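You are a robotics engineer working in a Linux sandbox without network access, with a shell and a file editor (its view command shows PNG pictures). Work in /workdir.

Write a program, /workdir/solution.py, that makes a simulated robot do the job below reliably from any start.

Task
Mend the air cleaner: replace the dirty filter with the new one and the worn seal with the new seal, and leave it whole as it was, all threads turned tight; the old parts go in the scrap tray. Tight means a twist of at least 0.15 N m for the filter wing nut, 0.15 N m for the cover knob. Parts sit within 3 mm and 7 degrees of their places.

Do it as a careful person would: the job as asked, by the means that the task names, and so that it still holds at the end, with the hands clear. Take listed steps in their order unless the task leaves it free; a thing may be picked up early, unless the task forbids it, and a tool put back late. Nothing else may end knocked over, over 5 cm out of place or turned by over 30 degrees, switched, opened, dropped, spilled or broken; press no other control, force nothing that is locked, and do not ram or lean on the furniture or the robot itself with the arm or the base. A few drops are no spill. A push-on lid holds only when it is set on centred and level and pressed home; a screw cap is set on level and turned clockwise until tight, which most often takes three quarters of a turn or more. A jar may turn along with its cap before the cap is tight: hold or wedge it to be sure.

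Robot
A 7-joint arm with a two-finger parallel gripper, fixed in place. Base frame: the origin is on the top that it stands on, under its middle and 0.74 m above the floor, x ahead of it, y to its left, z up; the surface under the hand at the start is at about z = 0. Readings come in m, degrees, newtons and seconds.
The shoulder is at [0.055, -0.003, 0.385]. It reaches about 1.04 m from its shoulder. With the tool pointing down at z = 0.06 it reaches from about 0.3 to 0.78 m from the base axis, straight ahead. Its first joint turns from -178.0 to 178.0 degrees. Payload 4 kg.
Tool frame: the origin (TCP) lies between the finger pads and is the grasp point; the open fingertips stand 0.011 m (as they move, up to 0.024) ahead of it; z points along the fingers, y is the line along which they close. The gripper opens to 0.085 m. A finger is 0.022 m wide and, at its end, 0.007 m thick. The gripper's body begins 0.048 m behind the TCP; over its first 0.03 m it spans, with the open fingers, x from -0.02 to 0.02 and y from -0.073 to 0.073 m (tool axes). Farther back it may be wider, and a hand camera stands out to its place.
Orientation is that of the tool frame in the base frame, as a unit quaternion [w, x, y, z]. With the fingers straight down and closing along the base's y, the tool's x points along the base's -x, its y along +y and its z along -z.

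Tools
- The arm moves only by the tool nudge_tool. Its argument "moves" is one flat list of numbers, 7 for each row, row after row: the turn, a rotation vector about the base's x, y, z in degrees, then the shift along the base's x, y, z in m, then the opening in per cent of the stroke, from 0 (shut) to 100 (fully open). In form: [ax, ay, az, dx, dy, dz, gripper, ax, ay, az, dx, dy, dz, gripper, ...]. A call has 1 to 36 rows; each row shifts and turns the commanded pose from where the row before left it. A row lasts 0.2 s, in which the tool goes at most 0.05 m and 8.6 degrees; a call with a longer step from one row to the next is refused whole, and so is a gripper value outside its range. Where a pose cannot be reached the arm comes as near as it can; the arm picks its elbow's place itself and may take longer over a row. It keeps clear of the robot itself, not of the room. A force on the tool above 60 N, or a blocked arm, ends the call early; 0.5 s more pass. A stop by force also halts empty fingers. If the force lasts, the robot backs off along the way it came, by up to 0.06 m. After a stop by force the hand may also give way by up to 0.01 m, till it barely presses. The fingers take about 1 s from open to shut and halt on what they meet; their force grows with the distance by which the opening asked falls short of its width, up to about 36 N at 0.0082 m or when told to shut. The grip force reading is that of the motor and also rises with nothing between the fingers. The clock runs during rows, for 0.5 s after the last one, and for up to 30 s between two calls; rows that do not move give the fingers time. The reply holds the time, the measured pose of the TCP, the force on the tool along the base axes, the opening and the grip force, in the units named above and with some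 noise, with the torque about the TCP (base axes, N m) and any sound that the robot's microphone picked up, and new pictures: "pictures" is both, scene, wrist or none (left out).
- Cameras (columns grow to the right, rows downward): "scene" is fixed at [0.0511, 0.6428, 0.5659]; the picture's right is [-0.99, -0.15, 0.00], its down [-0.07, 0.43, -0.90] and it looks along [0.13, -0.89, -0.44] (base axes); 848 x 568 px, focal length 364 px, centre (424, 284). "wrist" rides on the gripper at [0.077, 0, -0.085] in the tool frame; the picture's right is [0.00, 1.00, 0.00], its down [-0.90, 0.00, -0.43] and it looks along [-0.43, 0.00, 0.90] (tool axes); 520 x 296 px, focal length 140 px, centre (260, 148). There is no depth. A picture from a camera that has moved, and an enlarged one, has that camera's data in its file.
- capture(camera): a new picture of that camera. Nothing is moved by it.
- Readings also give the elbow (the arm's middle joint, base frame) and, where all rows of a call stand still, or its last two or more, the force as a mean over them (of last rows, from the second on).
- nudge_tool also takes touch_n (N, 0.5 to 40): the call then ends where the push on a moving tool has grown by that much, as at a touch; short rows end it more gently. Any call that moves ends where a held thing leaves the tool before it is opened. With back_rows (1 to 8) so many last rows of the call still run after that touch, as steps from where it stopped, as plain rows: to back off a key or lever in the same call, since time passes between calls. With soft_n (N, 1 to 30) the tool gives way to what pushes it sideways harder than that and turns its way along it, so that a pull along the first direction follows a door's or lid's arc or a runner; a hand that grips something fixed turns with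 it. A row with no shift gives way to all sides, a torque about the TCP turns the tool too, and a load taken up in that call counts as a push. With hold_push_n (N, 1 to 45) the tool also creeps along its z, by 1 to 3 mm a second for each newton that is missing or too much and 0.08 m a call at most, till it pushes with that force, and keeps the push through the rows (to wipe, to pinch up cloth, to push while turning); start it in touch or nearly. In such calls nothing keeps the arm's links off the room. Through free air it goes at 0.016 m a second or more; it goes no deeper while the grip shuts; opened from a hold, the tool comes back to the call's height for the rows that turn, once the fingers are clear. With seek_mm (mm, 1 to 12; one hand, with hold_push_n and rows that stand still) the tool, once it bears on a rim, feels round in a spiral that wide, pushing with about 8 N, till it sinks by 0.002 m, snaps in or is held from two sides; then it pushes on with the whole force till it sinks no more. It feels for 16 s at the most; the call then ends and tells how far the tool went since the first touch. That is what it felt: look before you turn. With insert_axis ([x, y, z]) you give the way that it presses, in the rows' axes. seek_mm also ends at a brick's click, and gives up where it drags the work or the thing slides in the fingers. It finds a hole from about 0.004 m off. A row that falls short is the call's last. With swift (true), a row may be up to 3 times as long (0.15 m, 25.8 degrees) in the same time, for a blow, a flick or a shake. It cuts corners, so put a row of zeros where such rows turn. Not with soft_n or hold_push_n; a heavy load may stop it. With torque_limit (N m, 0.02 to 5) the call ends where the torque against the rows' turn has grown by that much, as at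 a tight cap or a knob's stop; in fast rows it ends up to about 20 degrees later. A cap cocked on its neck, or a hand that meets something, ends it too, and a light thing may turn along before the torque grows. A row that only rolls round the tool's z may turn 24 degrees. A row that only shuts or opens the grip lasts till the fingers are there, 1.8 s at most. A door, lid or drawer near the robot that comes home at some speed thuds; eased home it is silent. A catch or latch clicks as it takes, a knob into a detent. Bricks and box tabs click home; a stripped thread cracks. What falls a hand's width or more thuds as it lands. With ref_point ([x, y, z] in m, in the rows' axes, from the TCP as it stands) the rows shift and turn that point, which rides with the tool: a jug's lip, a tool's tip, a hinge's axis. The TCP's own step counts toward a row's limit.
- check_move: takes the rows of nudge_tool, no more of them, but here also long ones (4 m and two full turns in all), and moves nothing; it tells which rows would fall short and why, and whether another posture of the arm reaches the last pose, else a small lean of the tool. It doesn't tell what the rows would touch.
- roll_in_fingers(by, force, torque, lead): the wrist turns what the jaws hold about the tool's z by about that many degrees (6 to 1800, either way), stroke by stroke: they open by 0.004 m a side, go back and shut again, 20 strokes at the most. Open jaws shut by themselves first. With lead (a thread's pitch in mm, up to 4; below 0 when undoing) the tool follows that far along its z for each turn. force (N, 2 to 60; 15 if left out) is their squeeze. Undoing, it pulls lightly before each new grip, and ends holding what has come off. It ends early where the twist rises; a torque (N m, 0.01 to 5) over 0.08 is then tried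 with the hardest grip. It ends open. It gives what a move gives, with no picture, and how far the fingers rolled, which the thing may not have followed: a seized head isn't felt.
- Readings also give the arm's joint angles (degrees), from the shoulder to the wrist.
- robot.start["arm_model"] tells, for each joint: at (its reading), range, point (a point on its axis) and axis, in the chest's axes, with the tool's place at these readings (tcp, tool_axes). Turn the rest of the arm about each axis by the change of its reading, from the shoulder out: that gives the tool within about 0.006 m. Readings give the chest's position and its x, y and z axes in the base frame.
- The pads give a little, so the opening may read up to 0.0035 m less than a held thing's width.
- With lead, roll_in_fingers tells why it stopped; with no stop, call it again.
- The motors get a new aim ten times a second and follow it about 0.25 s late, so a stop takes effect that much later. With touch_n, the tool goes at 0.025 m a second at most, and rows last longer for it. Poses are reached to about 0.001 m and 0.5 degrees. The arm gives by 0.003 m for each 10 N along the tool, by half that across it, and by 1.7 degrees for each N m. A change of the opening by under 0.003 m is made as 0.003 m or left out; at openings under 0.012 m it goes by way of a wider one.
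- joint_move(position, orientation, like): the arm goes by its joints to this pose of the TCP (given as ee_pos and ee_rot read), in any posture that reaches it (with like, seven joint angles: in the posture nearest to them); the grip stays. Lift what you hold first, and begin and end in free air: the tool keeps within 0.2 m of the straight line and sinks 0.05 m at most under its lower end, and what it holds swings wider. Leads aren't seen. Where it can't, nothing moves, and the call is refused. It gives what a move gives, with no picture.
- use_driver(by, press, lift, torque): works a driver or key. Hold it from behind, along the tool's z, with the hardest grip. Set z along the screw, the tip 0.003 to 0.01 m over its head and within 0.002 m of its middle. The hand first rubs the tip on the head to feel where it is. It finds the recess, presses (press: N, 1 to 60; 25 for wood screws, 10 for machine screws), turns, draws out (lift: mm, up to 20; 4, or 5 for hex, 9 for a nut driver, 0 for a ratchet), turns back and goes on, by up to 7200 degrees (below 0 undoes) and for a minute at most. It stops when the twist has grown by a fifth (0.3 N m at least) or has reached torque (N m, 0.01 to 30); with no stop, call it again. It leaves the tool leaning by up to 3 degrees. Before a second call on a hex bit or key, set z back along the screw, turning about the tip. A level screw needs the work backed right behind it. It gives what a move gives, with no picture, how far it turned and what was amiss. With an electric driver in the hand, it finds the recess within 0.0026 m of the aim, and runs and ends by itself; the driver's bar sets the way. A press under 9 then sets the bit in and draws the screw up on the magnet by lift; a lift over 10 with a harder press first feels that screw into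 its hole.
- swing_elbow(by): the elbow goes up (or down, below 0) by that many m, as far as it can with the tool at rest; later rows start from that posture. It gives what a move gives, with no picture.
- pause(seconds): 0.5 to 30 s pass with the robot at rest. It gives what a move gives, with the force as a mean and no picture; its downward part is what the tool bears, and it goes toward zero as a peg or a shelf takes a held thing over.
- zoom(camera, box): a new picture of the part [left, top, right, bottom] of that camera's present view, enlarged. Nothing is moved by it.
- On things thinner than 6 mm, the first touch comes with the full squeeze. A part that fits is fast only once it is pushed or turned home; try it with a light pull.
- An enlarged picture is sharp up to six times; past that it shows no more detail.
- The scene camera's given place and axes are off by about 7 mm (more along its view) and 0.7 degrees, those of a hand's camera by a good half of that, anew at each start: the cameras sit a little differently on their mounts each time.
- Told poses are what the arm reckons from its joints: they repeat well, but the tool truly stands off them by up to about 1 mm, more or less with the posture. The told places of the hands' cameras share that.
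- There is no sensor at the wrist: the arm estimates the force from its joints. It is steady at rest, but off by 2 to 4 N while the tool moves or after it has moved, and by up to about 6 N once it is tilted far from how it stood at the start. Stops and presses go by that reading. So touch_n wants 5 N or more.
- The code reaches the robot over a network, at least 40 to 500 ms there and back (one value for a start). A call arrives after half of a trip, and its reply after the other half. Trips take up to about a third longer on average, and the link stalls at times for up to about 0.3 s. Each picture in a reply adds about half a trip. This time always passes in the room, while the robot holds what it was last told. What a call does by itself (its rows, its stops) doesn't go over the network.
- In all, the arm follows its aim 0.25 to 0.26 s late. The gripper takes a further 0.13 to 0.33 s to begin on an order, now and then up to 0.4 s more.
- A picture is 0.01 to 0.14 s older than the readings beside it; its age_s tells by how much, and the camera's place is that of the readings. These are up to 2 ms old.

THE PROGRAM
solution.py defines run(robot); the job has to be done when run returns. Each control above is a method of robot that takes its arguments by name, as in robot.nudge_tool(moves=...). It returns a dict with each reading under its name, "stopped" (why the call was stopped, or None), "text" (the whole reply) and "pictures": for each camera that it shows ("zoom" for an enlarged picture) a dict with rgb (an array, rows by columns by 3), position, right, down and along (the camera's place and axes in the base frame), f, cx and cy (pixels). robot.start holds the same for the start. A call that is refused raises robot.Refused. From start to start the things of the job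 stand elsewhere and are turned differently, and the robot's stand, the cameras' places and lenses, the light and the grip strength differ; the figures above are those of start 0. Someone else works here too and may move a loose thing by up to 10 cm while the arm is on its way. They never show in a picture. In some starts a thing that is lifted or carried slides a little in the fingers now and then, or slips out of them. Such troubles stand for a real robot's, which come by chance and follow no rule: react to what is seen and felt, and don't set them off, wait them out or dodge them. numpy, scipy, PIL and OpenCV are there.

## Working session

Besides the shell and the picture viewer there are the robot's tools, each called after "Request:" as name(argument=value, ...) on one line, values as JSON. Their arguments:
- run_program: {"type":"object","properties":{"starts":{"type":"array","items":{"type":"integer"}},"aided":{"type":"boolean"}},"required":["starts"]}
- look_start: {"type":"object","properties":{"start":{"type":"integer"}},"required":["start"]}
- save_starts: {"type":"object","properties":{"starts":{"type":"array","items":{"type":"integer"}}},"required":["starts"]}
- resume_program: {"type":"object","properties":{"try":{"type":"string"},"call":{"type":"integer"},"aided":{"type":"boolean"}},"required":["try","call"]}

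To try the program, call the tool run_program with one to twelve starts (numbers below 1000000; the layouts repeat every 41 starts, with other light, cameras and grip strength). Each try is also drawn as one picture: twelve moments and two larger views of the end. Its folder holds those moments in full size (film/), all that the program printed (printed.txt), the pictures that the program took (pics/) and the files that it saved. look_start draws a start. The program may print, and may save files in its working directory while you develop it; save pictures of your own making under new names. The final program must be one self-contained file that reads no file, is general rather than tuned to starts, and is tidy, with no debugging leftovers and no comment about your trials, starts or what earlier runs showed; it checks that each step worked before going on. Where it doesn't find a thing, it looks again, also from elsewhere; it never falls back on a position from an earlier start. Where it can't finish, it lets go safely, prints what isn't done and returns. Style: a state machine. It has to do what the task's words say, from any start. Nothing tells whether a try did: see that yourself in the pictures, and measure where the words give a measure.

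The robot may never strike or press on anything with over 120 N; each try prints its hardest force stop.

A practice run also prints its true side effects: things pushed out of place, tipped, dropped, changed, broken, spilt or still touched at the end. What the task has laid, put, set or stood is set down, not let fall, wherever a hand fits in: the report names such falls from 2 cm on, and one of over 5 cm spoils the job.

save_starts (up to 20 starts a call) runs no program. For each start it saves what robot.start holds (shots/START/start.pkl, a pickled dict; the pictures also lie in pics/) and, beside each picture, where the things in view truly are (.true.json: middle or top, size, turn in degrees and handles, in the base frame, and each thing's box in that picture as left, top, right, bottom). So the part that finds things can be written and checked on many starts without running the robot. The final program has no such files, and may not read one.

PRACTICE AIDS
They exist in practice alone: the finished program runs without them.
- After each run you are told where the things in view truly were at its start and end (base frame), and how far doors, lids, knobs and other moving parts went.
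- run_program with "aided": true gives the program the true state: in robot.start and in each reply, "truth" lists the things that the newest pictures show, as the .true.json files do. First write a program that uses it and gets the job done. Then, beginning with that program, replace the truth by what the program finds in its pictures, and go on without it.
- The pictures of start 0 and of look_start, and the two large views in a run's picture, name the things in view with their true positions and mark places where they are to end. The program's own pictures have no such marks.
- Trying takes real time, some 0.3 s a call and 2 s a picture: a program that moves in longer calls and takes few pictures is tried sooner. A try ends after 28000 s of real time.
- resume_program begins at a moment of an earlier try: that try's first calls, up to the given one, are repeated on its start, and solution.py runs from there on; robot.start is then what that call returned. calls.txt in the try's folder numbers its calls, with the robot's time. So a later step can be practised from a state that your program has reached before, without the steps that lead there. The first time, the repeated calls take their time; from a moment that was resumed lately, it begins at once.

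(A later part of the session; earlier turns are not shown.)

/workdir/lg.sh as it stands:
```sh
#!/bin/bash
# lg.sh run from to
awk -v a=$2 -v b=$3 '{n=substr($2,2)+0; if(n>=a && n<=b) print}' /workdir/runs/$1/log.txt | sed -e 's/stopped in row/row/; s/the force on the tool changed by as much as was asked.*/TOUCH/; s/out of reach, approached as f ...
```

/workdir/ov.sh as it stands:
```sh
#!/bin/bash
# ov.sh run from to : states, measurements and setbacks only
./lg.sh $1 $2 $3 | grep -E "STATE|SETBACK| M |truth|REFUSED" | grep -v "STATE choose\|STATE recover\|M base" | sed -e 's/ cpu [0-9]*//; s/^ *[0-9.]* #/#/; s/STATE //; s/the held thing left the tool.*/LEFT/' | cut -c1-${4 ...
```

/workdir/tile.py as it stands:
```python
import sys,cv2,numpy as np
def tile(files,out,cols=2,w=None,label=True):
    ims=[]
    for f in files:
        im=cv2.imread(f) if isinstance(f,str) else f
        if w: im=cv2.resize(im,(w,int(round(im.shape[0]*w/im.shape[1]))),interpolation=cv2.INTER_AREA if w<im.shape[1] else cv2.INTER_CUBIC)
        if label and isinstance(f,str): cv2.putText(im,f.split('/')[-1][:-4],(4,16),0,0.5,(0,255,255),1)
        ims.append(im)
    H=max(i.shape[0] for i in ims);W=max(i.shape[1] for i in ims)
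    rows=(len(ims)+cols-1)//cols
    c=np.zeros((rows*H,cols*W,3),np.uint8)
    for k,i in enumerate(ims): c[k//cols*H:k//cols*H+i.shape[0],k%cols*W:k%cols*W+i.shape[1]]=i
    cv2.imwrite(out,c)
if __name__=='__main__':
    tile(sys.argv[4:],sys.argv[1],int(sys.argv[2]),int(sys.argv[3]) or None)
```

```bash
cd /workdir; ./ov.sh 054_start232 370 1000 150 | head -110
```

```text
#372 M held new filter d[0.3 -0.0 -0.0] pitch -0.0 sure 0.68 TRUE [-0.6 0.3 1.3] tilt 0
#372 fit new filter
#377 SETBACK fit Setback the fingers have lost their hold
#378 truth [0.633, -0.453, 0.073] 0 [0.049, 0.097] stud [ 0.5283 -0.2793 0. ]
#379 find new filter
#384 M new filter [525.8 -278.5 40.0] d[-2.5 0.7] yaw 1 sure 0.00 TRUE [107.2 -174.5 9.0] tilt 0
#384 M new filter [523.4 -275.0 55.0] d[-4.9 4.2] yaw -0 sure 0.00 TRUE [109.6 -178.0 -6.0] tilt 0
#384 M fallen new filter mid [525.8 -278.5 64.0] tilt 0 sure 0.00 levels [40.0 55.0] TRUE [107.2 -174.5 9.0] tilt 0
#387 M fallen new filter mid [517.7 -289.8 54.0] tilt 0 sure 0.00 levels [30.0 40.0 50.0] TRUE [115.3 -163.2 19.0] tilt 0
#391 M spot new filter [604.1 -383.9] 1.77 [281.4 -460.1] 0.46 [680.2 -249.8] 0.17 TRUE [0.633, -0.453, 0.073]
#395 M fallen new filter mid [607.7 -389.4 24.0] tilt 180 sure 0.94 levels [0.0] TRUE [25.3 -63.6 49.0] tilt 0
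#395 rescue new filter
#404 lay_aside new filter
#416 find new filter
#421 M spot new filter [290.1 -369.9] 1.04 [518.5 -130.6] 0.37 [69.0 -261.1] 0.11 TRUE [0.287, -0.369, 0.029]
#426 M fallen new filter mid [287.8 -369.5 29.0] tilt 90 sure 0.78 levels [0.0] TRUE [-0.8 0.5 0.0] tilt 90
#430 M fallen new filter mid [288.6 -370.2 29.0] tilt 90 sure 0.64 levels [0.0] TRUE [-1.6 1.2 0.0] tilt 90
#430 rescue new filter
#439 lay_aside new filter
#454 find new filter
#459 M spot new filter [280.1 -363.5] 1.06 [508.5 -127.9] 0.42 [59.0 -251.1] 0.13 TRUE [0.278, -0.364, 0.029]
#463 M fallen new filter mid [278.2 -364.2 29.0] tilt 90 sure 0.78 levels [0.0] TRUE [-0.2 0.2 0.0] tilt 90
#468 M fallen new filter mid [278.7 -364.4 29.0] tilt 90 sure 0.70 levels [0.0] TRUE [-0.7 0.4 0.0] tilt 90
#468 rescue new filter
#478 lay_aside new filter
#494 find new filter
#499 M spot new filter [297.4 -377.1] 1.03 [518.5 -130.6] 0.39 [69.0 -261.1] 0.14 TRUE [0.296, -0.377, 0.029]
#504 M fallen new filter mid [296.6 -377.1 29.0] tilt 90 sure 0.80 levels [0.0] TRUE [-0.6 0.1 0.0] tilt 90
#504 rescue new filter
#514 lay_aside new filter
#526 find new filter
#532 REFUSED joint_move it found no way there; nothing moved
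#537 M spot new filter [283.8 -359.9] 1.02 [508.5 -127.9] 0.43 [59.0 -251.1] 0.13 TRUE [0.284, -0.362, 0.029]
#547 M fallen new filter mid [285.3 -362.2 29.0] tilt 90 sure 0.82 levels [0.0] TRUE [-1.3 0.2 0.0] tilt 90
#547 rescue new filter
#558 lay_aside new filter
#570 find new filter
#574 M spot new filter [220.1 -289.9] 1.93 [231.0 -420.4] 0.12 [-1.0 -192.0] 0.10 TRUE [0.218, -0.288, 0.027]
#579 M fallen new filter mid [219.4 -289.5 24.0] tilt 180 sure 1.00 levels [0.0] TRUE [-1.4 1.5 3.0] tilt 175
#579 rescue new filter
#587 lay_aside new filter
#598 find new filter
#603 M spot new filter [280.1 -349.9] 1.03 [512.1 -121.5] 0.54 [59.0 -248.4] 0.16 TRUE [0.279, -0.351, 0.029]
#607 M fallen new filter mid [279.5 -351.5 29.0] tilt 90 sure 0.72 levels [0.0] TRUE [-0.5 0.5 0.0] tilt 90
#612 M fallen new filter mid [278.0 -352.3 24.0] tilt 0 sure 0.00 levels [0.0] TRUE [1.0 1.3 5.0] tilt 90
#612 rescue new filter
#620 lay_aside new filter
#634 find new filter
#638 M spot new filter [297.4 -377.1] 1.03 [518.5 -130.6] 0.40 [69.0 -261.1] 0.12 TRUE [0.297, -0.378, 0.029]
#642 M fallen new filter mid [296.9 -378.0 29.0] tilt 90 sure 0.83 levels [0.0] TRUE [0.1 -0.0 0.0] tilt 90
#642 rescue new filter
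#652 lay_aside new filter
#665 SETBACK lay_aside Setback oorr as the arm can
#666 truth [0.272, -0.359, 0.029] 90 [-0.009, 0.067] stud [ 0.5283 -0.2793 0. ]
#671 find new filter
#675 M spot new filter [272.9 -359.9] 1.05 [508.5 -127.9] 0.43 [51.8 -240.3] 0.19 TRUE [0.272, -0.359, 0.029]
#680 M fallen new filter mid [272.4 -360.0 29.0] tilt 90 sure 0.82 levels [0.0] TRUE [-0.4 1.0 0.0] tilt 90
#680 rescue new filter
#690 lay_aside new filter
#703 find new filter
#708 M spot new filter [290.1 -384.4] 1.04 [518.5 -130.6] 0.38 [69.0 -261.1] 0.12 TRUE [0.289, -0.386, 0.029]
#712 M fallen new filter mid [288.8 -386.1 29.0] tilt 90 sure 0.76 levels [0.0] TRUE [0.2 0.1 0.0] tilt 90
#716 M fallen new filter mid [289.9 -386.0 29.0] tilt 90 sure 0.72 levels [0.0] TRUE [-0.9 0.0 0.0] tilt 90
#716 rescue new filter
#726 lay_aside new filter
#740 find new filter
#745 M spot new filter [276.5 -359.9] 1.03 [508.5 -127.9] 0.42 [59.0 -251.1] 0.12 TRUE [0.276, -0.361, 0.029]
#750 M fallen new filter mid [276.5 -360.9 29.0] tilt 90 sure 0.71 levels [0.0] TRUE [-0.5 -0.1 0.0] tilt 90
#755 M fallen new filter mid [276.4 -365.9 24.0] tilt 0 sure 0.00 levels [0.0] TRUE [-0.4 4.9 5.0] tilt 90
#759 M fallen new filter mid [277.0 -361.5 29.0] tilt 90 sure 0.69 levels [0.0] TRUE [-1.0 0.5 0.0] tilt 90
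#759 rescue new filter
#768 lay_aside new filter
#781 find new filter
#786 M spot new filter [216.5 -289.9] 1.96 [231.0 -420.4] 0.12 [-1.0 -192.0] 0.10 TRUE [0.216, -0.289, 0.025]
#790 M fallen new filter mid [217.1 -290.1 24.0] tilt 180 sure 0.96 levels [0.0] TRUE [-1.1 1.1 1.0] tilt 179
#790 rescue new filter
#799 lay_aside new filter
#812 find new filter
#816 M spot new filter [276.5 -346.3] 1.04 [512.1 -121.5] 0.56 [59.0 -248.4] 0.16 TRUE [0.274, -0.347, 0.029]
#821 M fallen new filter mid [274.9 -347.7 29.0] tilt 90 sure 0.76 levels [0.0] TRUE [-0.9 0.7 0.0] tilt 90
#825 M fallen new filter mid [275.1 -347.4 29.0] tilt 90 sure 0.63 levels [0.0] TRUE [-1.1 0.4 0.0] tilt 90
#825 rescue new filter
#834 lay_aside new filter
#845 find new filter
#850 M spot new filter [220.1 -289.9] 1.95 [231.0 -420.4] 0.12 [-1.0 -192.0] 0.10 TRUE [0.22, -0.289, 0.028]
#856 M fallen new filter mid [222.1 -290.9 24.0] tilt 180 sure 0.94 levels [0.0] TRUE [-2.1 1.9 4.0] tilt 170
#856 rescue new filter
#866 lay_aside new filter
#882 find new filter
#887 M spot new filter [290.1 -379.9] 1.02 [514.9 -137.0] 0.24 [69.0 -260.3] 0.12 TRUE [0.288, -0.379, 0.029]
#891 M fallen new filter mid [288.8 -379.7 29.0] tilt 90 sure 0.85 levels [0.0] TRUE [-0.8 0.7 0.0] tilt 90
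#891 rescue new filter
#901 lay_aside new filter
#914 find new filter
#918 M spot new filter [280.1 -359.9] 1.04 [508.5 -127.9] 0.42 [59.0 -251.1] 0.12 TRUE [0.28, -0.361, 0.029]
#923 M fallen new filter mid [280.3 -361.8 29.0] tilt 90 sure 0.81 levels [0.0] TRUE [-0.3 0.8 0.0] tilt 90
#923 rescue new filter
#932 lay_aside new filter
#947 find new filter
#951 M spot new filter [280.1 -363.5] 1.06 [508.5 -127.9] 0.44 [59.0 -251.1] 0.12 TRUE [0.279, -0.365, 0.029]
#955 M fallen new filter mid [279.3 -365.5 29.0] tilt 90 sure 0.80 levels [0.0] TRUE [-0.3 0.5 0.0] tilt 90
#961 M fallen new filter mid [283.1 -365.1 24.0] tilt 0 sure 0.00 levels [0.0] TRUE [-4.1 0.1 5.0] tilt 90
#965 M fallen new filter mid [279.2 -365.3 29.0] tilt 90 sure 0.74 levels [0.0] TRUE [-0.2 0.3 0.0] tilt 90
#965 rescue new filter
#975 lay_aside new filter
#991 find new filter
#995 M spot new filter [280.1 -359.9] 1.05 [508.5 -127.9] 0.40 [59.0 -251.1] 0.14 TRUE [0.277, -0.36, 0.029]
#1000 M fallen new filter mid [277.8 -360.7 29.0] tilt 90 sure 0.80 levels [0.0] TRUE [-0.8 0.7 0.0] tilt 90
```

```bash
cd /workdir; ./lg.sh 054_start232 392 480 | cut -c1-165
```

```text
 868.0 #392 P [548.6 -347.0 198.0] rel 0 lean 0 cost 0.00
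 872.0 #393 n 7 [549.3 -346.9 221.6] yaw -35.0 lean 0.1 F [0.3, -0.9, -0.2] T 0.01 w 85.3 ff 0 j -1 1 65 0 
 873.6 #394 n 3 [548.0 -346.9 197.8] yaw -35.0 lean 0.1 F [0.3, 0.8, 1.7] T -0.07 w 85.3 ff 0 j -1 1 61 0 
 873.6 #395 M fallen new filter mid [607.7 -389.4 24.0] tilt 180 sure 0.94 levels [0.0] TRUE [25.3 -63.6 49.0] tilt 0
 873.6 #395 STATE choose new filter cpu 24
 873.6 #395 STATE rescue new filter cpu 24
 876.4 #396 n 1 [549.0 -346.7 198.1] yaw -35.0 lean 0.1 F [-0.5, 1.1, 1.3] T -0.08 w 80.4 ff 0 j -1 1 61 0 
 876.4 #397 P [606.8 -391.8 49.1] rel -75 lean -20 cost 0.58
 881.4 #398 n 15 [606.4 -391.8 180.9] yaw -110.1 lean -19.9 F [-0.1, -0.4, 0.1] T -0.09 w 80.4 ff 0 j 6 -24 89 -62 
 884.1 #399 n 9 [606.9 -391.5 116.4] yaw -110.1 lean -19.9 F [-0.7, -0.3, -0.8] T 0.03 w 80.4 ff 0 j 6 -24 83 -60 
 885.8 #400 n 3 [607.0 -391.7 116.8] yaw -110.6 lean -19.8 F [-0.1, -0.9, -0.9] T -0.06 w 80.4 ff 0 j 6 -24 82 -60 
 887.3 #401 n 3 [606.9 -391.8 107.2] yaw -110.6 lean -19.8 F [-0.2, 1.1, -0.9] T -0.08 w 80.4 ff 0 j 6 -24 82 -60 
 891.1 #402 n 14 {'tn': 6} [606.7 -391.4 49.1] yaw -110.5 lean -19.8 F [1.9, -0.1, 1.2] T -0.02 w 80.4 ff 0 j 6 -25 77 -59 
 893.6 #403 n 1 [607.3 -392.3 49.7] yaw -110.5 lean -19.9 F [1.2, 1.8, 3.5] T 0.03 w 57.5 ff 42 j 6 -25 78 -59 
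 897.0 #404 n 12 {'tn': 10} [606.5 -391.6 79.4] yaw -110.6 lean -19.9 F [-1.6, 0.2, 0.7] T -0.15 w 57.5 ff 42 j 6 -24 80 -59 
 897.0 #404 STATE lay_aside new filter cpu 25
 897.0 #405 P [295.1 -346.9 43.0] rel -47 lean 55 cost 0.09
 899.7 #406 n 4 [606.6 -391.8 100.6] yaw -110.5 lean -19.9 F [0.2, 0.5, -1.7] T -0.12 w 57.5 ff 41 j 6 -24 81 -60 
 906.9 #407 n 31 [295.7 -347.4 96.6] yaw -102.9 lean 55.1 F [-0.6, -1.3, 1.6] T 0.11 w 57.5 ff 42 j 53 -11 -7 -90 
 908.5 #408 n 3 [295.6 -347.3 93.5] yaw -102.9 lean 55.0 F [0.1, -0.8, 2.2] T -0.06 w 57.5 ff 41 j 52 -12 -7 -90 
 912.7 #409 . swing 0 {'by': 0.3} [295.1 -347.1 93.1] yaw -103.1 lean 55.0 F [-0.8, -1.8, 2.5] T -0.03 w 57.5 ff 42 j 14 -75 -44 -18 oor 
 914.5 #410 n 4 [295.0 -346.5 77.6] yaw -103.0 lean 55.1 F [1.4, -2.2, 1.6] T -0.07 w 57.5 ff 42 j 13 -74 -44 -20 
 920.6 #411 n 26 {'tn': 6} [295.9 -346.7 33.1] yaw -103.0 lean 55.2 F [2.2, -1.5, 5.9] T -0.15 w 57.5 ff 42 j 12 -72 -46 -25 
 922.9 #412 n 1 [295.9 -346.7 33.0] yaw -103.0 lean 55.2 F [0.7, -2.8, 1.0] T -0.04 w 77.3 ff 0 j 12 -72 -46 -24 
 925.1 #413 n 6 [302.6 -315.1 54.1] yaw -102.9 lean 55.2 F [0.5, -3.7, 1.4] T -0.28 w 77.3 ff 0 j 10 -79 -45 -21 
 927.9 #414 n 9 [302.6 -314.7 181.9] yaw -102.9 lean 55.1 F [2.2, -1.6, 0.5] T -0.24 w 77.3 ff 0 j 13 -91 -45 0 
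 931.4 #415 n 9 [335.0 -356.1 420.9] yaw -102.8 lean 9.6 F [0.9, -0.9, 0.3] T -0.01 w 77.3 ff 0 j -34 -160 -75 111 
 942.1 #416 . joint 0 {'position': [0.3345375000000002, -0.3565625000000001, 0.4199500000000001], 'orientation': [0.07668116808966129, 0.883586582348575, -0.43488051
 942.1 #416 STATE choose new filter cpu 25
 942.1 #416 STATE find new filter cpu 25
 942.1 #417 P [253.3 -314.4 320.0] rel 0 lean 0 cost 0.00
 944.9 #418 n 6 [252.6 -314.3 341.5] yaw -58.0 lean 0.1 F [-1.5, -0.8, 1.1] T -0.02 w 77.3 ff 0 j -2 0 62 0 
 946.5 #419 n 3 [252.6 -314.6 319.8] yaw -57.9 lean 0.1 F [-1.2, -1.8, -0.4] T 0.01 w 77.3 ff 0 j -2 0 58 0 
 948.0 #420 n 3 [252.7 -314.8 320.2] yaw -57.9 lean 0.1 F [-1.2, -1.6, -0.3] T 0.0 w 77.3 ff 0 j -2 0 58 0 
 948.0 #421 M spot new filter [290.1 -369.9] 1.04 [518.5 -130.6] 0.37 [69.0 -261.1] 0.11 TRUE [0.287, -0.369, 0.029]
 948.0 #422 P [286.1 -303.4 198.0] rel -35 lean 0 cost 0.04
 951.6 #423 n 6 [285.9 -303.6 270.6] yaw -88.2 lean -0.5 F [0.3, -0.9, 0.6] T -0.01 w 77.3 ff 0 j 3 -1 50 -32 
 953.4 #424 n 4 [285.6 -303.9 197.4] yaw -88.1 lean -0.5 F [-1.3, -0.8, 1.1] T 0.06 w 77.3 ff 0 j 3 -2 37 -31 
 955.0 #425 n 3 [286.3 -302.9 198.2] yaw -88.1 lean -0.1 F [-0.8, -1.5, 0.8] T 0.01 w 77.3 ff 0 j 3 -2 36 -31 
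 955.0 #426 M fallen new filter mid [287.8 -369.5 29.0] tilt 90 sure 0.78 levels [0.0] TRUE [-0.8 0.5 0.0] tilt 90
 955.0 #427 P [340.3 -268.3 198.0] rel -75 lean 30 cost 0.16
 960.4 #428 n 12 [341.0 -268.4 198.7] yaw -118.3 lean 29.7 F [-0.3, -1.3, 0.3] T -0.01 w 77.3 ff 0 j 36 17 33 -107 
 962.4 #429 . swing 0 {'by': 0.3} [340.4 -268.9 198.0] yaw -118.3 lean 29.8 F [-1.9, -1.5, 1.1] T 0.05 w 77.3 ff 0 j 12 38 39 -127 oor 
 962.4 #430 M fallen new filter mid [288.6 -370.2 29.0] tilt 90 sure 0.64 levels [0.0] TRUE [-1.6 1.2 0.0] tilt 90
 962.4 #430 STATE choose new filter cpu 27
 962.4 #430 STATE rescue new filter cpu 27
 965.6 #431 n 1 [340.3 -268.7 197.9] yaw -118.3 lean 29.8 F [-2.0, -1.7, 1.2] T 0.04 w 80.4 ff 0 j 12 38 39 -127 
 965.6 #432 P [284.9 -382.4 37.4] rel -43 lean 30 cost 6.62
 970.1 #433 n 15 [285.5 -381.6 182.4] yaw -103.0 lean 29.9 F [-0.9, -0.5, 1.1] T 0.23 w 80.4 ff 0 j 28 53 12 -111 
 973.1 #434 n 10 [285.3 -382.1 105.4] yaw -103.1 lean 30.1 F [1.5, 0.0, 1.3] T -0.05 w 80.4 ff 0 j 43 52 -7 -118 
 974.9 #435 n 4 [285.6 -382.0 96.4] yaw -103.1 lean 30.1 F [0.2, -2.5, 1.3] T 0.01 w 80.4 ff 0 j 44 51 -9 -118 
 976.5 #436 n 3 [284.5 -383.0 95.3] yaw -103.1 lean 29.8 F [0.5, -1.3, 0.0] T 0.03 w 80.4 ff 0 j 43 51 -8 -118 
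 980.3 #437 n 14 {'tn': 6} [285.0 -382.5 37.4] yaw -103.0 lean 29.8 F [0.2, -1.7, 0.7] T 0.0 w 80.4 ff 0 j 46 47 -18 -122 
 982.8 #438 n 1 [285.1 -382.5 37.5] yaw -103.1 lean 29.8 F [0.9, -2.2, 1.6] T -0.09 w 57.5 ff 42 j 46 47 -18 -122 
 986.2 #439 n 12 {'tn': 10} [285.0 -382.6 66.9] yaw -103.1 lean 29.8 F [0.4, -1.3, -0.5] T -0.03 w 57.5 ff 42 j 45 50 -14 -121 
 986.2 #439 STATE lay_aside new filter cpu 27
 986.2 #440 P [278.1 -368.3 49.5] rel -44 lean 55 cost 0.11
 988.9 #441 n 4 [285.0 -382.8 87.4] yaw -103.1 lean 29.8 F [-0.6, -1.8, 1.3] T 0.12 w 57.5 ff 43 j 44 52 -10 -120 
 995.3 #442 n 26 [278.7 -368.6 98.6] yaw -103.4 lean 55.1 F [-0.2, -2.2, 1.7] T -0.12 w 57.5 ff 43 j 61 33 -14 -135 
1000.7 #443 . swing 0 {'by': 0.3} [278.2 -368.5 99.3] yaw -103.5 lean 55.1 F [-0.7, -1.8, 2.9] T -0.03 w 57.5 ff 42 j 20 -67 -40 -23 oor 
1002.5 #444 n 4 [277.9 -368.2 83.9] yaw -103.5 lean 55.0 F [-0.2, -2.9, 3.3] T -0.01 w 57.5 ff 42 j 19 -67 -41 -25 
1008.1 #445 n 26 {'tn': 6} [278.3 -368.8 47.6] yaw -103.6 lean 55.3 F [0.9, -3.6, 2.3] T -0.13 w 57.5 ff 42 j 18 -67 -42 -28 row 23: TOUCH
1010.3 #446 n 8 {'tn': 6} [277.9 -368.9 45.3] yaw -104.0 lean 55.1 F [0.6, -0.7, 2.4] T -0.12 w 57.5 ff 42 j 18 -66 -42 -29 row 6: TOUCH
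1012.5 #447 n 6 {'tn': 6} [277.6 -368.5 43.5] yaw -103.5 lean 55.0 F [-0.9, -2.2, 0.8] T 0.13 w 57.5 ff 42 j 17 -66 -42 -29 row 6: TOUCH
1014.6 #448 n 6 {'tn': 6} [278.4 -367.3 41.5] yaw -103.2 lean 54.7 F [-0.6, -2.8, -0.1] T -0.11 w 57.5 ff 42 j 17 -65 -42 -29 row 5: TOUCH
1016.6 #449 n 5 {'tn': 6} [277.7 -369.4 38.9] yaw -103.7 lean 55.1 F [-1.6, -2.7, 4.8] T -0.19 w 57.5 ff 42 j 17 -66 -42 -29 
1019.0 #450 n 1 [277.7 -369.4 38.7] yaw -103.5 lean 55.0 F [-0.3, -1.1, 1.0] T -0.1 w 77.9 ff 0 j 17 -66 -42 -29 
1021.2 #451 n 6 [285.8 -335.9 60.3] yaw -103.6 lean 55.0 F [0.7, -4.9, 2.1] T -0.13 w 77.9 ff 0 j 17 -73 -40 -26 
1024.0 #452 n 9 [286.0 -335.8 181.8] yaw -103.6 lean 54.9 F [-0.6, -0.7, 1.2] T -0.04 w 77.9 ff 0 j 24 -84 -37 -3 
1027.8 #453 n 9 [310.7 -373.4 419.9] yaw -103.6 lean 9.8 F [-0.2, -2.2, -0.4] T -0.05 w 77.9 ff 0 j -21 -165 -73 119 
1037.6 #454 . joint 0 {'position': [0.3108, -0.3736000000000001, 0.4200000000000001], 'orientation': [0.08169611350544179, 0.8690105455154187, -0.46332168325683687, 
1037.6 #454 STATE choose new filter cpu 28
1037.6 #454 STATE find new filter cpu 28
1037.6 #455 P [243.7 -304.1 320.0] rel 0 lean 0 cost 0.00
1040.3 #456 n 6 [244.4 -303.6 340.3] yaw -58.6 lean 0.1 F [-0.2, -0.1, 2.8] T -0.03 w 77.9 ff 0 j -1 0 61 0 
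1042.0 #457 n 3 [244.4 -303.6 319.5] yaw -58.6 lean -0.1 F [0.1, 1.1, -0.1] T -0.02 w 77.9 ff 0 j 0 0 58 0 
1043.7 #458 n 3 [243.7 -304.2 320.0] yaw -58.6 lean 0.1 F [0.1, 0.3, 1.2] T 0.05 w 77.9 ff 0 j 0 0 58 0 
1043.7 #459 M spot new filter [280.1 -363.5] 1.06 [508.5 -127.9] 0.42 [59.0 -251.1] 0.13 TRUE [0.278, -0.364, 0.029]
1043.7 #460 P [276.9 -297.0 198.0] rel -35 lean 0 cost 0.04
1047.4 #461 n 7 [277.0 -296.7 271.9] yaw -88.9 lean 0.0 F [1.1, 1.1, -0.4] T -0.08 w 77.9 ff 0 j 3 -1 49 -33 
1049.2 #462 n 4 [276.8 -296.5 198.0] yaw -88.8 lean -0.1 F [0.1, 0.6, 1.7] T -0.1 w 77.9 ff 0 j 2 -1 35 -33 
1049.2 #463 M fallen new filter mid [278.2 -364.2 29.0] tilt 90 sure 0.78 levels [0.0] TRUE [-0.2 0.2 0.0] tilt 90
1049.2 #464 P [332.0 -263.7 198.0] rel -75 lean 30 cost 0.16
1054.5 #465 n 12 [332.3 -263.8 198.1] yaw -119.0 lean 29.8 F [-0.8, -1.4, 1.1] T 0.06 w 77.9 ff 0 j 35 19 32 -109 
1056.0 #466 n 3 [332.2 -263.7 198.0] yaw -119.0 lean 29.8 F [-0.7, -1.3, 1.1] T 0.07 w 77.9 ff 0 j 35 19 32 -109 
1058.2 #467 . swing 0 {'by': 0.3} [332.1 -263.7 198.0] yaw -119.0 lean 29.8 F [-2.0, -1.5, -1.4] T 0.04 w 77.9 ff 0 j 8 40 40 -131 oor 
1058.2 #468 M fallen new filter mid [278.7 -364.4 29.0] tilt 90 sure 0.70 levels [0.0] TRUE [-0.7 0.4 0.0] tilt 90
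1058.2 #468 STATE choose new filter cpu 29
1058.2 #468 STATE rescue new filter cpu 29
1061.5 #469 n 1 [332.0 -263.6 197.8] yaw -119.0 lean 29.8 F [-2.1, -1.5, -1.1] T 0.05 w 81.3 ff 0 j 9 40 40 -131 
1061.5 #470 P [275.4 -377.1 37.4] rel -42 lean 30 cost 6.73
1066.5 #471 n 16 [275.2 -376.7 181.6] yaw -102.0 lean 30.1 F [0.7, -1.0, 2.0] T -0.07 w 81.3 ff 0 j 27 64 11 -120 
1068.1 #472 n 3 [275.4 -376.6 181.7] yaw -102.0 lean 30.1 F [0.7, -0.9, 1.8] T -0.06 w 81.3 ff 0 j 27 64 11 -120 
1071.0 #473 n 10 [275.4 -377.0 105.0] yaw -102.0 lean 30.1 F [0.5, -1.3, -0.2] T -0.07 w 81.3 ff 0 j 50 59 -14 -125 
1072.6 #474 n 3 [276.2 -376.6 95.5] yaw -102.0 lean 30.1 F [0.4, -1.2, 1.1] T -0.06 w 81.3 ff 0 j 51 58 -16 -125 
1074.2 #475 n 3 [275.2 -376.9 95.2] yaw -102.4 lean 30.1 F [0.3, -0.8, -0.2] T -0.11 w 81.3 ff 0 j 50 58 -15 -126 
1078.0 #476 n 14 {'tn': 6} [275.4 -377.3 37.2] yaw -102.4 lean 30.1 F [-0.3, 0.0, 1.7] T 0.22 w 81.3 ff 0 j 51 49 -24 -125 
1080.3 #477 n 1 [275.1 -377.2 37.2] yaw -102.3 lean 30.1 F [-0.3, 0.0, 1.7] T 0.23 w 57.1 ff 42 j 51 49 -24 -125 
1083.7 #478 n 12 {'tn': 10} [274.7 -377.1 66.8] yaw -102.4 lean 30.1 F [1.3, -1.7, -0.4] T -0.1 w 57.1 ff 42 j 52 53 -21 -125 
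1083.7 #478 STATE lay_aside new filter cpu 29
1083.7 #479 P [288.1 -378.5 49.3] rel -44 lean 55 cost 0.09
1086.5 #480 n 4 [275.4 -376.8 87.5] yaw -102.4 lean 30.1 F [-3.0, -1.4, -0.3] T 0.22 w 57.1 ff 42 j 51 56 -17 -125 
```

```bash
cd /workdir/runs/054_start232; ls m039* m042* m043* m046* m050* m054*; cd /workdir; python tile.py view/a.jpg 3 1500 runs/054_start232/m0395_* runs/054_start232/m0426_* runs/054_start232/m0430_* runs/054_start232/m0463_* runs/054_start232/m0468_* runs/054_start232/m0504_*
```

```text
m0395_3.jpg
m0426_4.jpg
m0430_5.jpg
m0463_6.jpg
m0468_7.jpg
m0504_8.jpg
m0547_9.jpg
```

View /workdir/view/a.jpg

```text
read_image /workdir/view/a.jpg failed: ret.returncode=1, ret.stderr=b'convert: the picture is 4500x1708 pixels; each side may be at most 4096\n'
```

```bash
cd /workdir; python tile.py view/a.jpg 3 500 runs/054_start232/m0395_* runs/054_start232/m0426_* runs/054_start232/m0430_* runs/054_start232/m0463_* runs/054_start232/m0468_* runs/054_start232/m0504_*
```

```text
(no output)
```

View /workdir/view/a.jpg

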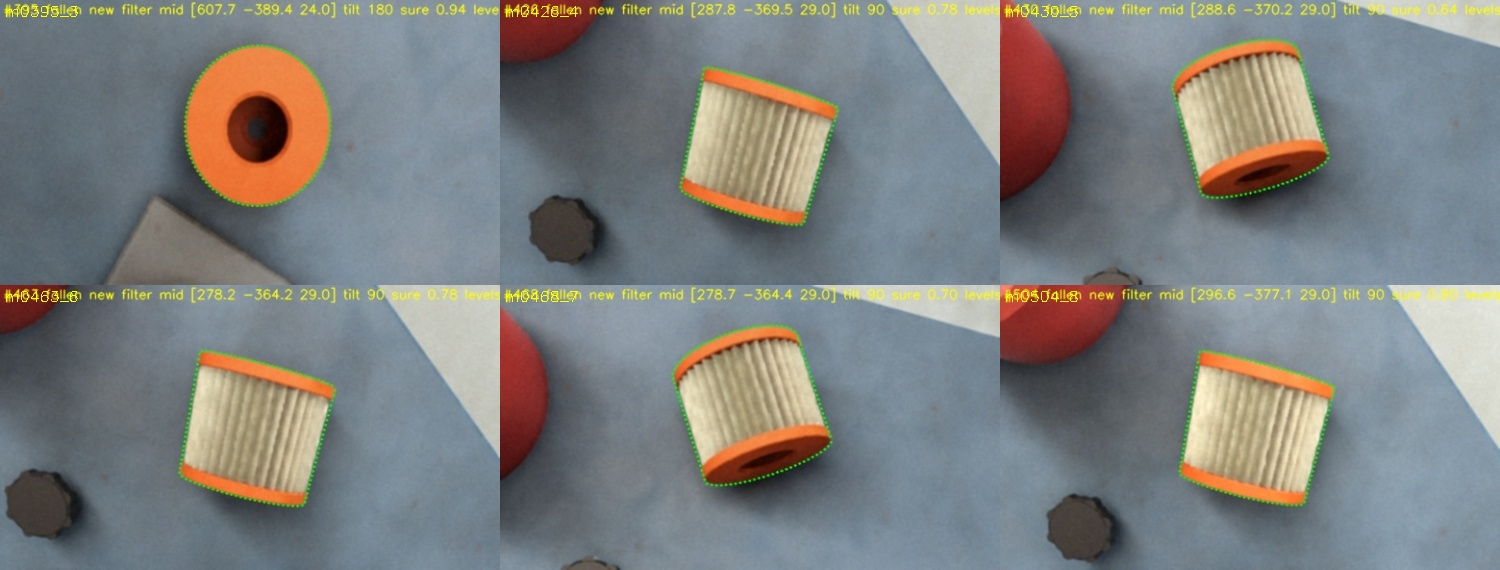

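```bash
cd /workdir; for s in 224 226 230 234; do echo == $s; ./ov.sh 054_start$s 0 9000 150 > /tmp/o.txt; n=$(grep -n "lost their hold" /tmp/o.txt | tail -1 | cut -d: -f1); tail -n +$((n-1)) /tmp/o.txt | head -16; done
```

```text
== 224
#1129 fit cover
#1134 SETBACK fit Setback the fingers have lost their hold
#1135 truth [0.457, -0.334, 0.096] 27 [0.025, 0.167] stud [ 0.4637 -0.3227 0. ]
#1136 find cover
#1140 M cover [460.4 -325.2 30.0] d[-3.2 -2.5] yaw 11 sure 0.14 TRUE [-3.4 -8.8 17.0] tilt 27
#1140 M fallen cover mid [461.1 -325.1 81.8] tilt 149 sure 0.68 levels [30.0] TRUE [-4.1 -8.9 14.2] tilt 27
#1143 M fallen cover mid [461.5 -319.8 156.8] tilt 149 sure 0.27 levels [88.0 105.0] TRUE [-4.5 -14.2 -60.8] tilt 27
#1147 M fallen cover mid [453.4 -308.6 137.0] tilt 180 sure 0.22 levels [88.0 105.0] TRUE [3.6 -25.4 -41.0] tilt 27
#1152 M spot cover [448.6 -350.4] 0.79 [244.4 -554.6] 0.75 [640.4 -263.7] 0.47 TRUE [0.457, -0.334, 0.096]
#1156 M fallen cover mid [459.2 -323.4 81.8] tilt 149 sure 0.50 levels [30.0 88.0 105.0] TRUE [-2.2 -10.6 14.2] tilt 27
#1160 SETBACK find error OpenCV(4.12.0) /io/opencv/modules/imgproc/src/imgwarp.cpp:1713: error: (-215:Assertion failed) dst.cols < SHRT_MAX && dst.row
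#1161 truth [0.457, -0.334, 0.096] 27 [0.025, 0.167] stud [ 0.4637 -0.3227 0. ]
#1162 find cover
#1167 M cover [463.2 -325.2 30.0] d[-0.5 -2.5] yaw 7 sure 0.13 TRUE [-6.2 -8.8 17.0] tilt 27
#1167 M fallen cover mid [459.5 -324.1 81.8] tilt 149 sure 0.54 levels [30.0] TRUE [-2.5 -9.9 14.2] tilt 27
#1170 M fallen cover mid [462.2 -319.8 156.8] tilt 149 sure 0.25 levels [88.0 105.0] TRUE [-5.2 -14.2 -60.8] tilt 27
== 226
#1191 fit cover
#1196 SETBACK fit Setback the fingers have lost their hold
#1197 truth [0.505, -0.214, 0.097] 29 [0.021, 0.172] stud [ 0.5093 -0.2055 0. ]
#1198 find cover
#1202 M cover [505.5 -202.5 30.0] d[-3.9 3.0] yaw 9 sure 0.13 TRUE [-0.5 -11.5 18.0] tilt 29
#1202 M fallen cover mid [506.9 -203.5 81.8] tilt 149 sure 0.65 levels [30.0] TRUE [-1.9 -10.5 15.2] tilt 29
#1205 M fallen cover mid [511.9 -200.7 156.8] tilt 149 sure 0.27 levels [88.0 105.0] TRUE [-6.9 -13.3 -59.8] tilt 29
#1209 M fallen cover mid [491.2 -195.4 139.8] tilt 149 sure 0.23 levels [88.0 105.0] TRUE [13.8 -18.6 -42.8] tilt 29
#1213 M spot cover [495.4 -232.1] 0.76 [285.0 -430.1] 0.65 [507.8 -176.4] 0.41 TRUE [0.505, -0.214, 0.097]
#1217 M fallen cover mid [505.1 -215.4 79.0] tilt 180 sure 0.34 levels [30.0 88.0 105.0] TRUE [-0.1 1.4 18.0] tilt 29
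#1220 SETBACK find error OpenCV(4.12.0) /io/opencv/modules/imgproc/src/imgwarp.cpp:1713: error: (-215:Assertion failed) dst.cols < SHRT_MAX && dst.row
#1221 truth [0.505, -0.214, 0.097] 29 [0.021, 0.172] stud [ 0.5093 -0.2055 0. ]
#1222 find cover
#1226 M cover [512.4 -203.7 30.0] d[3.1 1.8] yaw 1 sure 0.14 TRUE [-7.4 -10.3 18.0] tilt 29
#1226 M fallen cover mid [506.9 -203.4 81.8] tilt 149 sure 0.43 levels [30.0] TRUE [-1.9 -10.6 15.2] tilt 29
#1229 M fallen cover mid [511.0 -200.7 135.6] tilt 93 sure 0.30 levels [88.0 105.0] TRUE [-6.0 -13.3 -38.6] tilt 29
== 230
#1202 fit cover
#1207 SETBACK fit Setback the fingers have lost their hold
#1208 truth [0.11, 0.427, 0.053] 5 [0.0, 0.107] stud [0.1583 0.5492 0. ]
#1209 find cover
#1213 M spot cover [110.7 428.1] 2.00 [92.1 390.9] 0.51 [339.6 471.4] 0.46 TRUE [0.11, 0.427, 0.053]
#1217 M fallen cover mid [108.9 425.2 49.0] tilt 0 sure 0.95 levels [0.0] TRUE [1.1 1.8 4.0] tilt 5
#1217 look_ahead cover
#1222 pick_up cover
#1229 M cover [110.8 424.4 0.0] d[1.9 -0.9] yaw 0 sure 0.39 TRUE [-0.8 2.6 4.0] tilt 5
#1229 SETBACK pick_up Setback the cover is not where it was
#1230 truth [0.11, 0.427, 0.053] 5 [0.0, 0.107] stud [0.1586 0.5486 0. ]
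#1230 withdraw cover
== 234
#301 fit new seal
#306 SETBACK fit Setback the fingers have lost their hold
#307 truth [0.658, 0.048, 0.125] 64 [0.098, 0.151] stud [0.6589 0.0491 0. ]
#308 find new seal
#312 M new seal [655.0 49.0 30.0] d[-3.9 -0.1] yaw 20 sure 0.00 TRUE [3.0 -1.0 90.0] tilt 64
#312 M new seal [658.3 45.2 45.0] d[-0.7 -3.9] yaw 3 sure 0.00 TRUE [-0.3 2.8 75.0] tilt 64
#312 M fallen new seal mid [655.0 49.0 35.0] tilt 0 sure 0.00 levels [30.0 45.0] TRUE [3.0 -1.0 90.0] tilt 64
#314 M fallen new seal mid [653.2 63.4 73.0] tilt 90 sure 0.39 levels [30.0 50.0] TRUE [4.8 -15.4 52.0] tilt 64
#319 M fallen new seal mid [676.9 62.8 73.0] tilt 90 sure 0.35 levels [30.0 50.0] TRUE [-18.9 -14.8 52.0] tilt 64
#323 M spot new seal [653.0 49.3] 0.76 [687.5 32.0] 0.08 [618.5 66.5] 0.06 TRUE [0.658, 0.048, 0.125]
#327 M fallen new seal mid [656.8 64.2 53.0] tilt 90 sure 0.39 levels [30.0 50.0] TRUE [1.2 -16.2 72.0] tilt 64
#332 M fallen new seal mid [681.6 62.1 73.0] tilt 90 sure 0.36 levels [30.0 50.0] TRUE [-23.6 -14.1 52.0] tilt 64
#346 M spot new seal [646.6 48.2] 0.37 [709.9 56.9] 0.36 [727.1 -23.6] 0.22 TRUE [0.658, 0.048, 0.125]
#351 M fallen new seal mid [702.4 80.6 13.0] tilt 0 sure 0.00 levels [8.0 30.0] TRUE [-44.4 -32.6 112.0] tilt 64
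#372 M spot new seal [689.7 65.5] 0.36 [790.4 -466.4] 0.30 [178.0 200.6] 0.29 TRUE [0.658, 0.048, 0.125]
#377 M fallen new seal mid [769.1 -477.6 5.0] tilt 0 sure 0.00 levels [0.0] TRUE [-111.1 525.6 120.0] tilt 64
```

```bash
cd /workdir; python tile.py view/a.jpg 3 500 runs/054_start224/m1140_* runs/054_start224/m1156_* runs/054_start230/m1217_* runs/054_start230/m1229_* runs/054_start234/m0314_* runs/054_start234/m0319_* runs/054_start226/m1217_* runs/054_start226/m1205_*;  grep -A22 "SETBACK find error" runs/054_start224/log.txt | head -30; for s in 224 226 234; do  ./lg.sh 054_start$s 0 9000 | grep -B8 "lost their hold" | tail -9 | cut -c1-140; done
```

```text
2082.4 #1160 SETBACK find error OpenCV(4.12.0) /io/opencv/modules/imgproc/src/imgwarp.cpp:1713: error: (-215:Assertion failed) dst.cols < SHRT_MAX && dst.rows < SHRT_MAX && src.cols < SHRT_MAX && src.rows < SHRT_MAX in function 'rem
2082.4 #1160 Traceback (most recent call last):
  File "solution.py", line 2105, in g
    try: return f(self)
                ~^^^^^^
  File "solution.py", line 1914, in find
    pose = self.sight_fallen(place)
  File "solution.py", line 1471, in sight_fallen
    pose, sure = measure_fallen(view, part, [at_height(place, level) for level in levels], 0.025, solids)
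                 ~~~~~~~~~~~~~~^^^^^^^^^^^^^^^^^^^^^^^^^^^^^^^^^^^^^^^^^^^^^^^^^^^^^^^^^^^^^^^^^^^^^^^^^^
  File "solution.py", line 2058, in measure_fallen
    try: pose, sure = _mf(view, part, places, within, solids)
                      ~~~^^^^^^^^^^^^^^^^^^^^^^^^^^^^^^^^^^^^
  File "solution.py", line 609, in measure_fallen
    propped = best(loosen(*result) for result in found)
  File "solution.py", line 597, in best
    return max(((pose, sure * possible(pose)) for pose, sure, *_ in results), key=lambda result: result[1])
  File "solution.py", line 597, in <genexpr>
    return max(((pose, sure * possible(pose)) for pose, sure, *_ in results), key=lambda result: result[1])
                                                                    ^^^^^^^
  File "solution.py", line 609, in <genexpr>
    propped = best(loosen(*result) for result in found)
                   ~~~~~~^^^^^^^^^
--
2460.4 #1379 SETBACK find error OpenCV(4.12.0) /io/opencv/modules/imgproc/src/imgwarp.cpp:1713: error: (-215:Assertion failed) dst.cols < SHRT_MAX && dst.rows < SHRT_MAX && src.cols < SHRT_MAX && src.rows < SHRT_MAX in function 'rem
2460.4 #1379 Traceback (most recent call last):
  File "solution.py", line 2105, in g
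    try: return f(self)
                ~^^^^^^
  File "solution.py", line 1914, in find
2029.2 #1128 n 4 [360.0 -520.6 128.6] yaw -60.0 lean 0.1 F [0.8, 0.7, -2.8] T 0.04 w 40.0 ff 24 j 0 0 53 0 
2029.2 #1129 M held cover d[0.0 0.1 0.0] pitch -0.0 sure 0.95 TRUE [-0.7 -0.1 0.8] tilt 0
2029.2 #1129 STATE fit cover cpu 111
2029.2 #1130 P [463.7 -322.6 138.8] rel -0 lean 0 cost 0.01
2031.2 #1131 n 4 [360.4 -520.4 158.6] yaw -60.0 lean 0.1 F [-0.1, -0.6, -0.7] T 0.1 w 40.0 ff 24 j 0 0 57 0 
2036.9 #1133 n 16 [463.4 -322.7 278.6] yaw -38.7 lean 0.1 F [1.5, 0.2, -1.2] T -0.06 w 0.0 ff 19 j -7 4 62 -3 FORCED DROP: the held thing le
2036.9 #1133 text time: 2036.9 | ee_pos: [0.4634, -0.3227, 0.2786] | ee_rot: [0.001, 0.943, -0.331, 0.001] | force: [1.5, 0.2, -1.2] | mean 
2038.5 #1134 . pause 0 {'seconds': 1} [463.4 -322.7 278.6] yaw -38.7 lean 0.1 F [1.6, 0.2, -1.3] T -0.07 w 0.0 ff 20 j -7 4 62 -3 
2038.5 #1134 SETBACK fit Setback the fingers have lost their hold
2253.5 #1190 n 4 [406.7 -464.6 129.0] yaw 6.5 lean 0.2 F [-0.1, 0.7, -0.5] T -0.06 w 40.1 ff 38 j -18 18 52 47 
2253.5 #1191 M held cover d[-1.1 0.2 -0.0] pitch 0.0 sure 0.84 TRUE [-1.0 0.5 0.2] tilt 0
2253.5 #1191 STATE fit cover cpu 102
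2253.5 #1192 P [510.4 -205.7 138.8] rel -0 lean -0 cost 0.02
2256.0 #1193 n 4 [406.7 -463.7 158.9] yaw 6.5 lean 0.2 F [0.4, -1.0, -0.2] T 0.04 w 40.1 ff 38 j -18 17 55 47 
2262.6 #1195 n 19 [510.8 -205.6 278.8] yaw -24.8 lean 0.1 F [1.0, 1.0, 1.6] T -0.03 w 0.0 ff 29 j -13 7 60 -6 FORCED DROP: the held thing le
2262.6 #1195 text time: 2262.6 | ee_pos: [0.5108, -0.2056, 0.2788] | ee_rot: [-0.003, 0.977, -0.215, 0.002] | force: [1.0, 1.0, 1.6] | mean 
2264.4 #1196 . pause 0 {'seconds': 1} [510.8 -205.6 278.8] yaw -24.8 lean 0.1 F [1.0, 1.1, 1.6] T -0.05 w 0.0 ff 29 j -13 7 60 -6 
2264.4 #1196 SETBACK fit Setback the fingers have lost their hold
 574.1 #300 n 4 [513.2 -123.6 46.0] yaw -14.8 lean 29.7 F [-0.6, -1.1, -0.6] T -0.02 w 42.9 ff 5 j 20 21 -37 -28 
 574.1 #301 M held new seal d[0.1 0.3 0.0] pitch 0.0 sure 0.71 TRUE [-0.1 -0.8 0.7] tilt 0
 574.1 #301 STATE fit new seal cpu 16
 574.1 #302 P [654.3 49.0 56.3] rel -0 lean 30 cost 0.01
 575.8 #303 n 4 [513.5 -124.2 76.0] yaw -14.8 lean 29.7 F [-0.9, -2.3, -0.4] T 0.1 w 42.9 ff 5 j 20 24 -33 -28 
 580.9 #305 n 16 [654.0 49.1 196.0] yaw 4.7 lean 29.9 F [0.2, -3.4, -1.7] T 0.27 w 40.7 ff 0 j -6 31 7 -29 FORCED DROP: the held thing left 
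 580.9 #305 text time: 580.9 | ee_pos: [0.654, 0.0491, 0.196] | ee_rot: [-0.01, 0.965, 0.04, 0.258] | force: [0.2, -3.4, -1.7] | mean force:
 582.4 #306 . pause 0 {'seconds': 1} [654.0 49.1 196.0] yaw 4.7 lean 29.9 F [0.2, -3.4, -1.7] T 0.28 w 40.7 ff 0 j -6 31 7 -29 
 582.4 #306 SETBACK fit Setback the fingers have lost their hold
```

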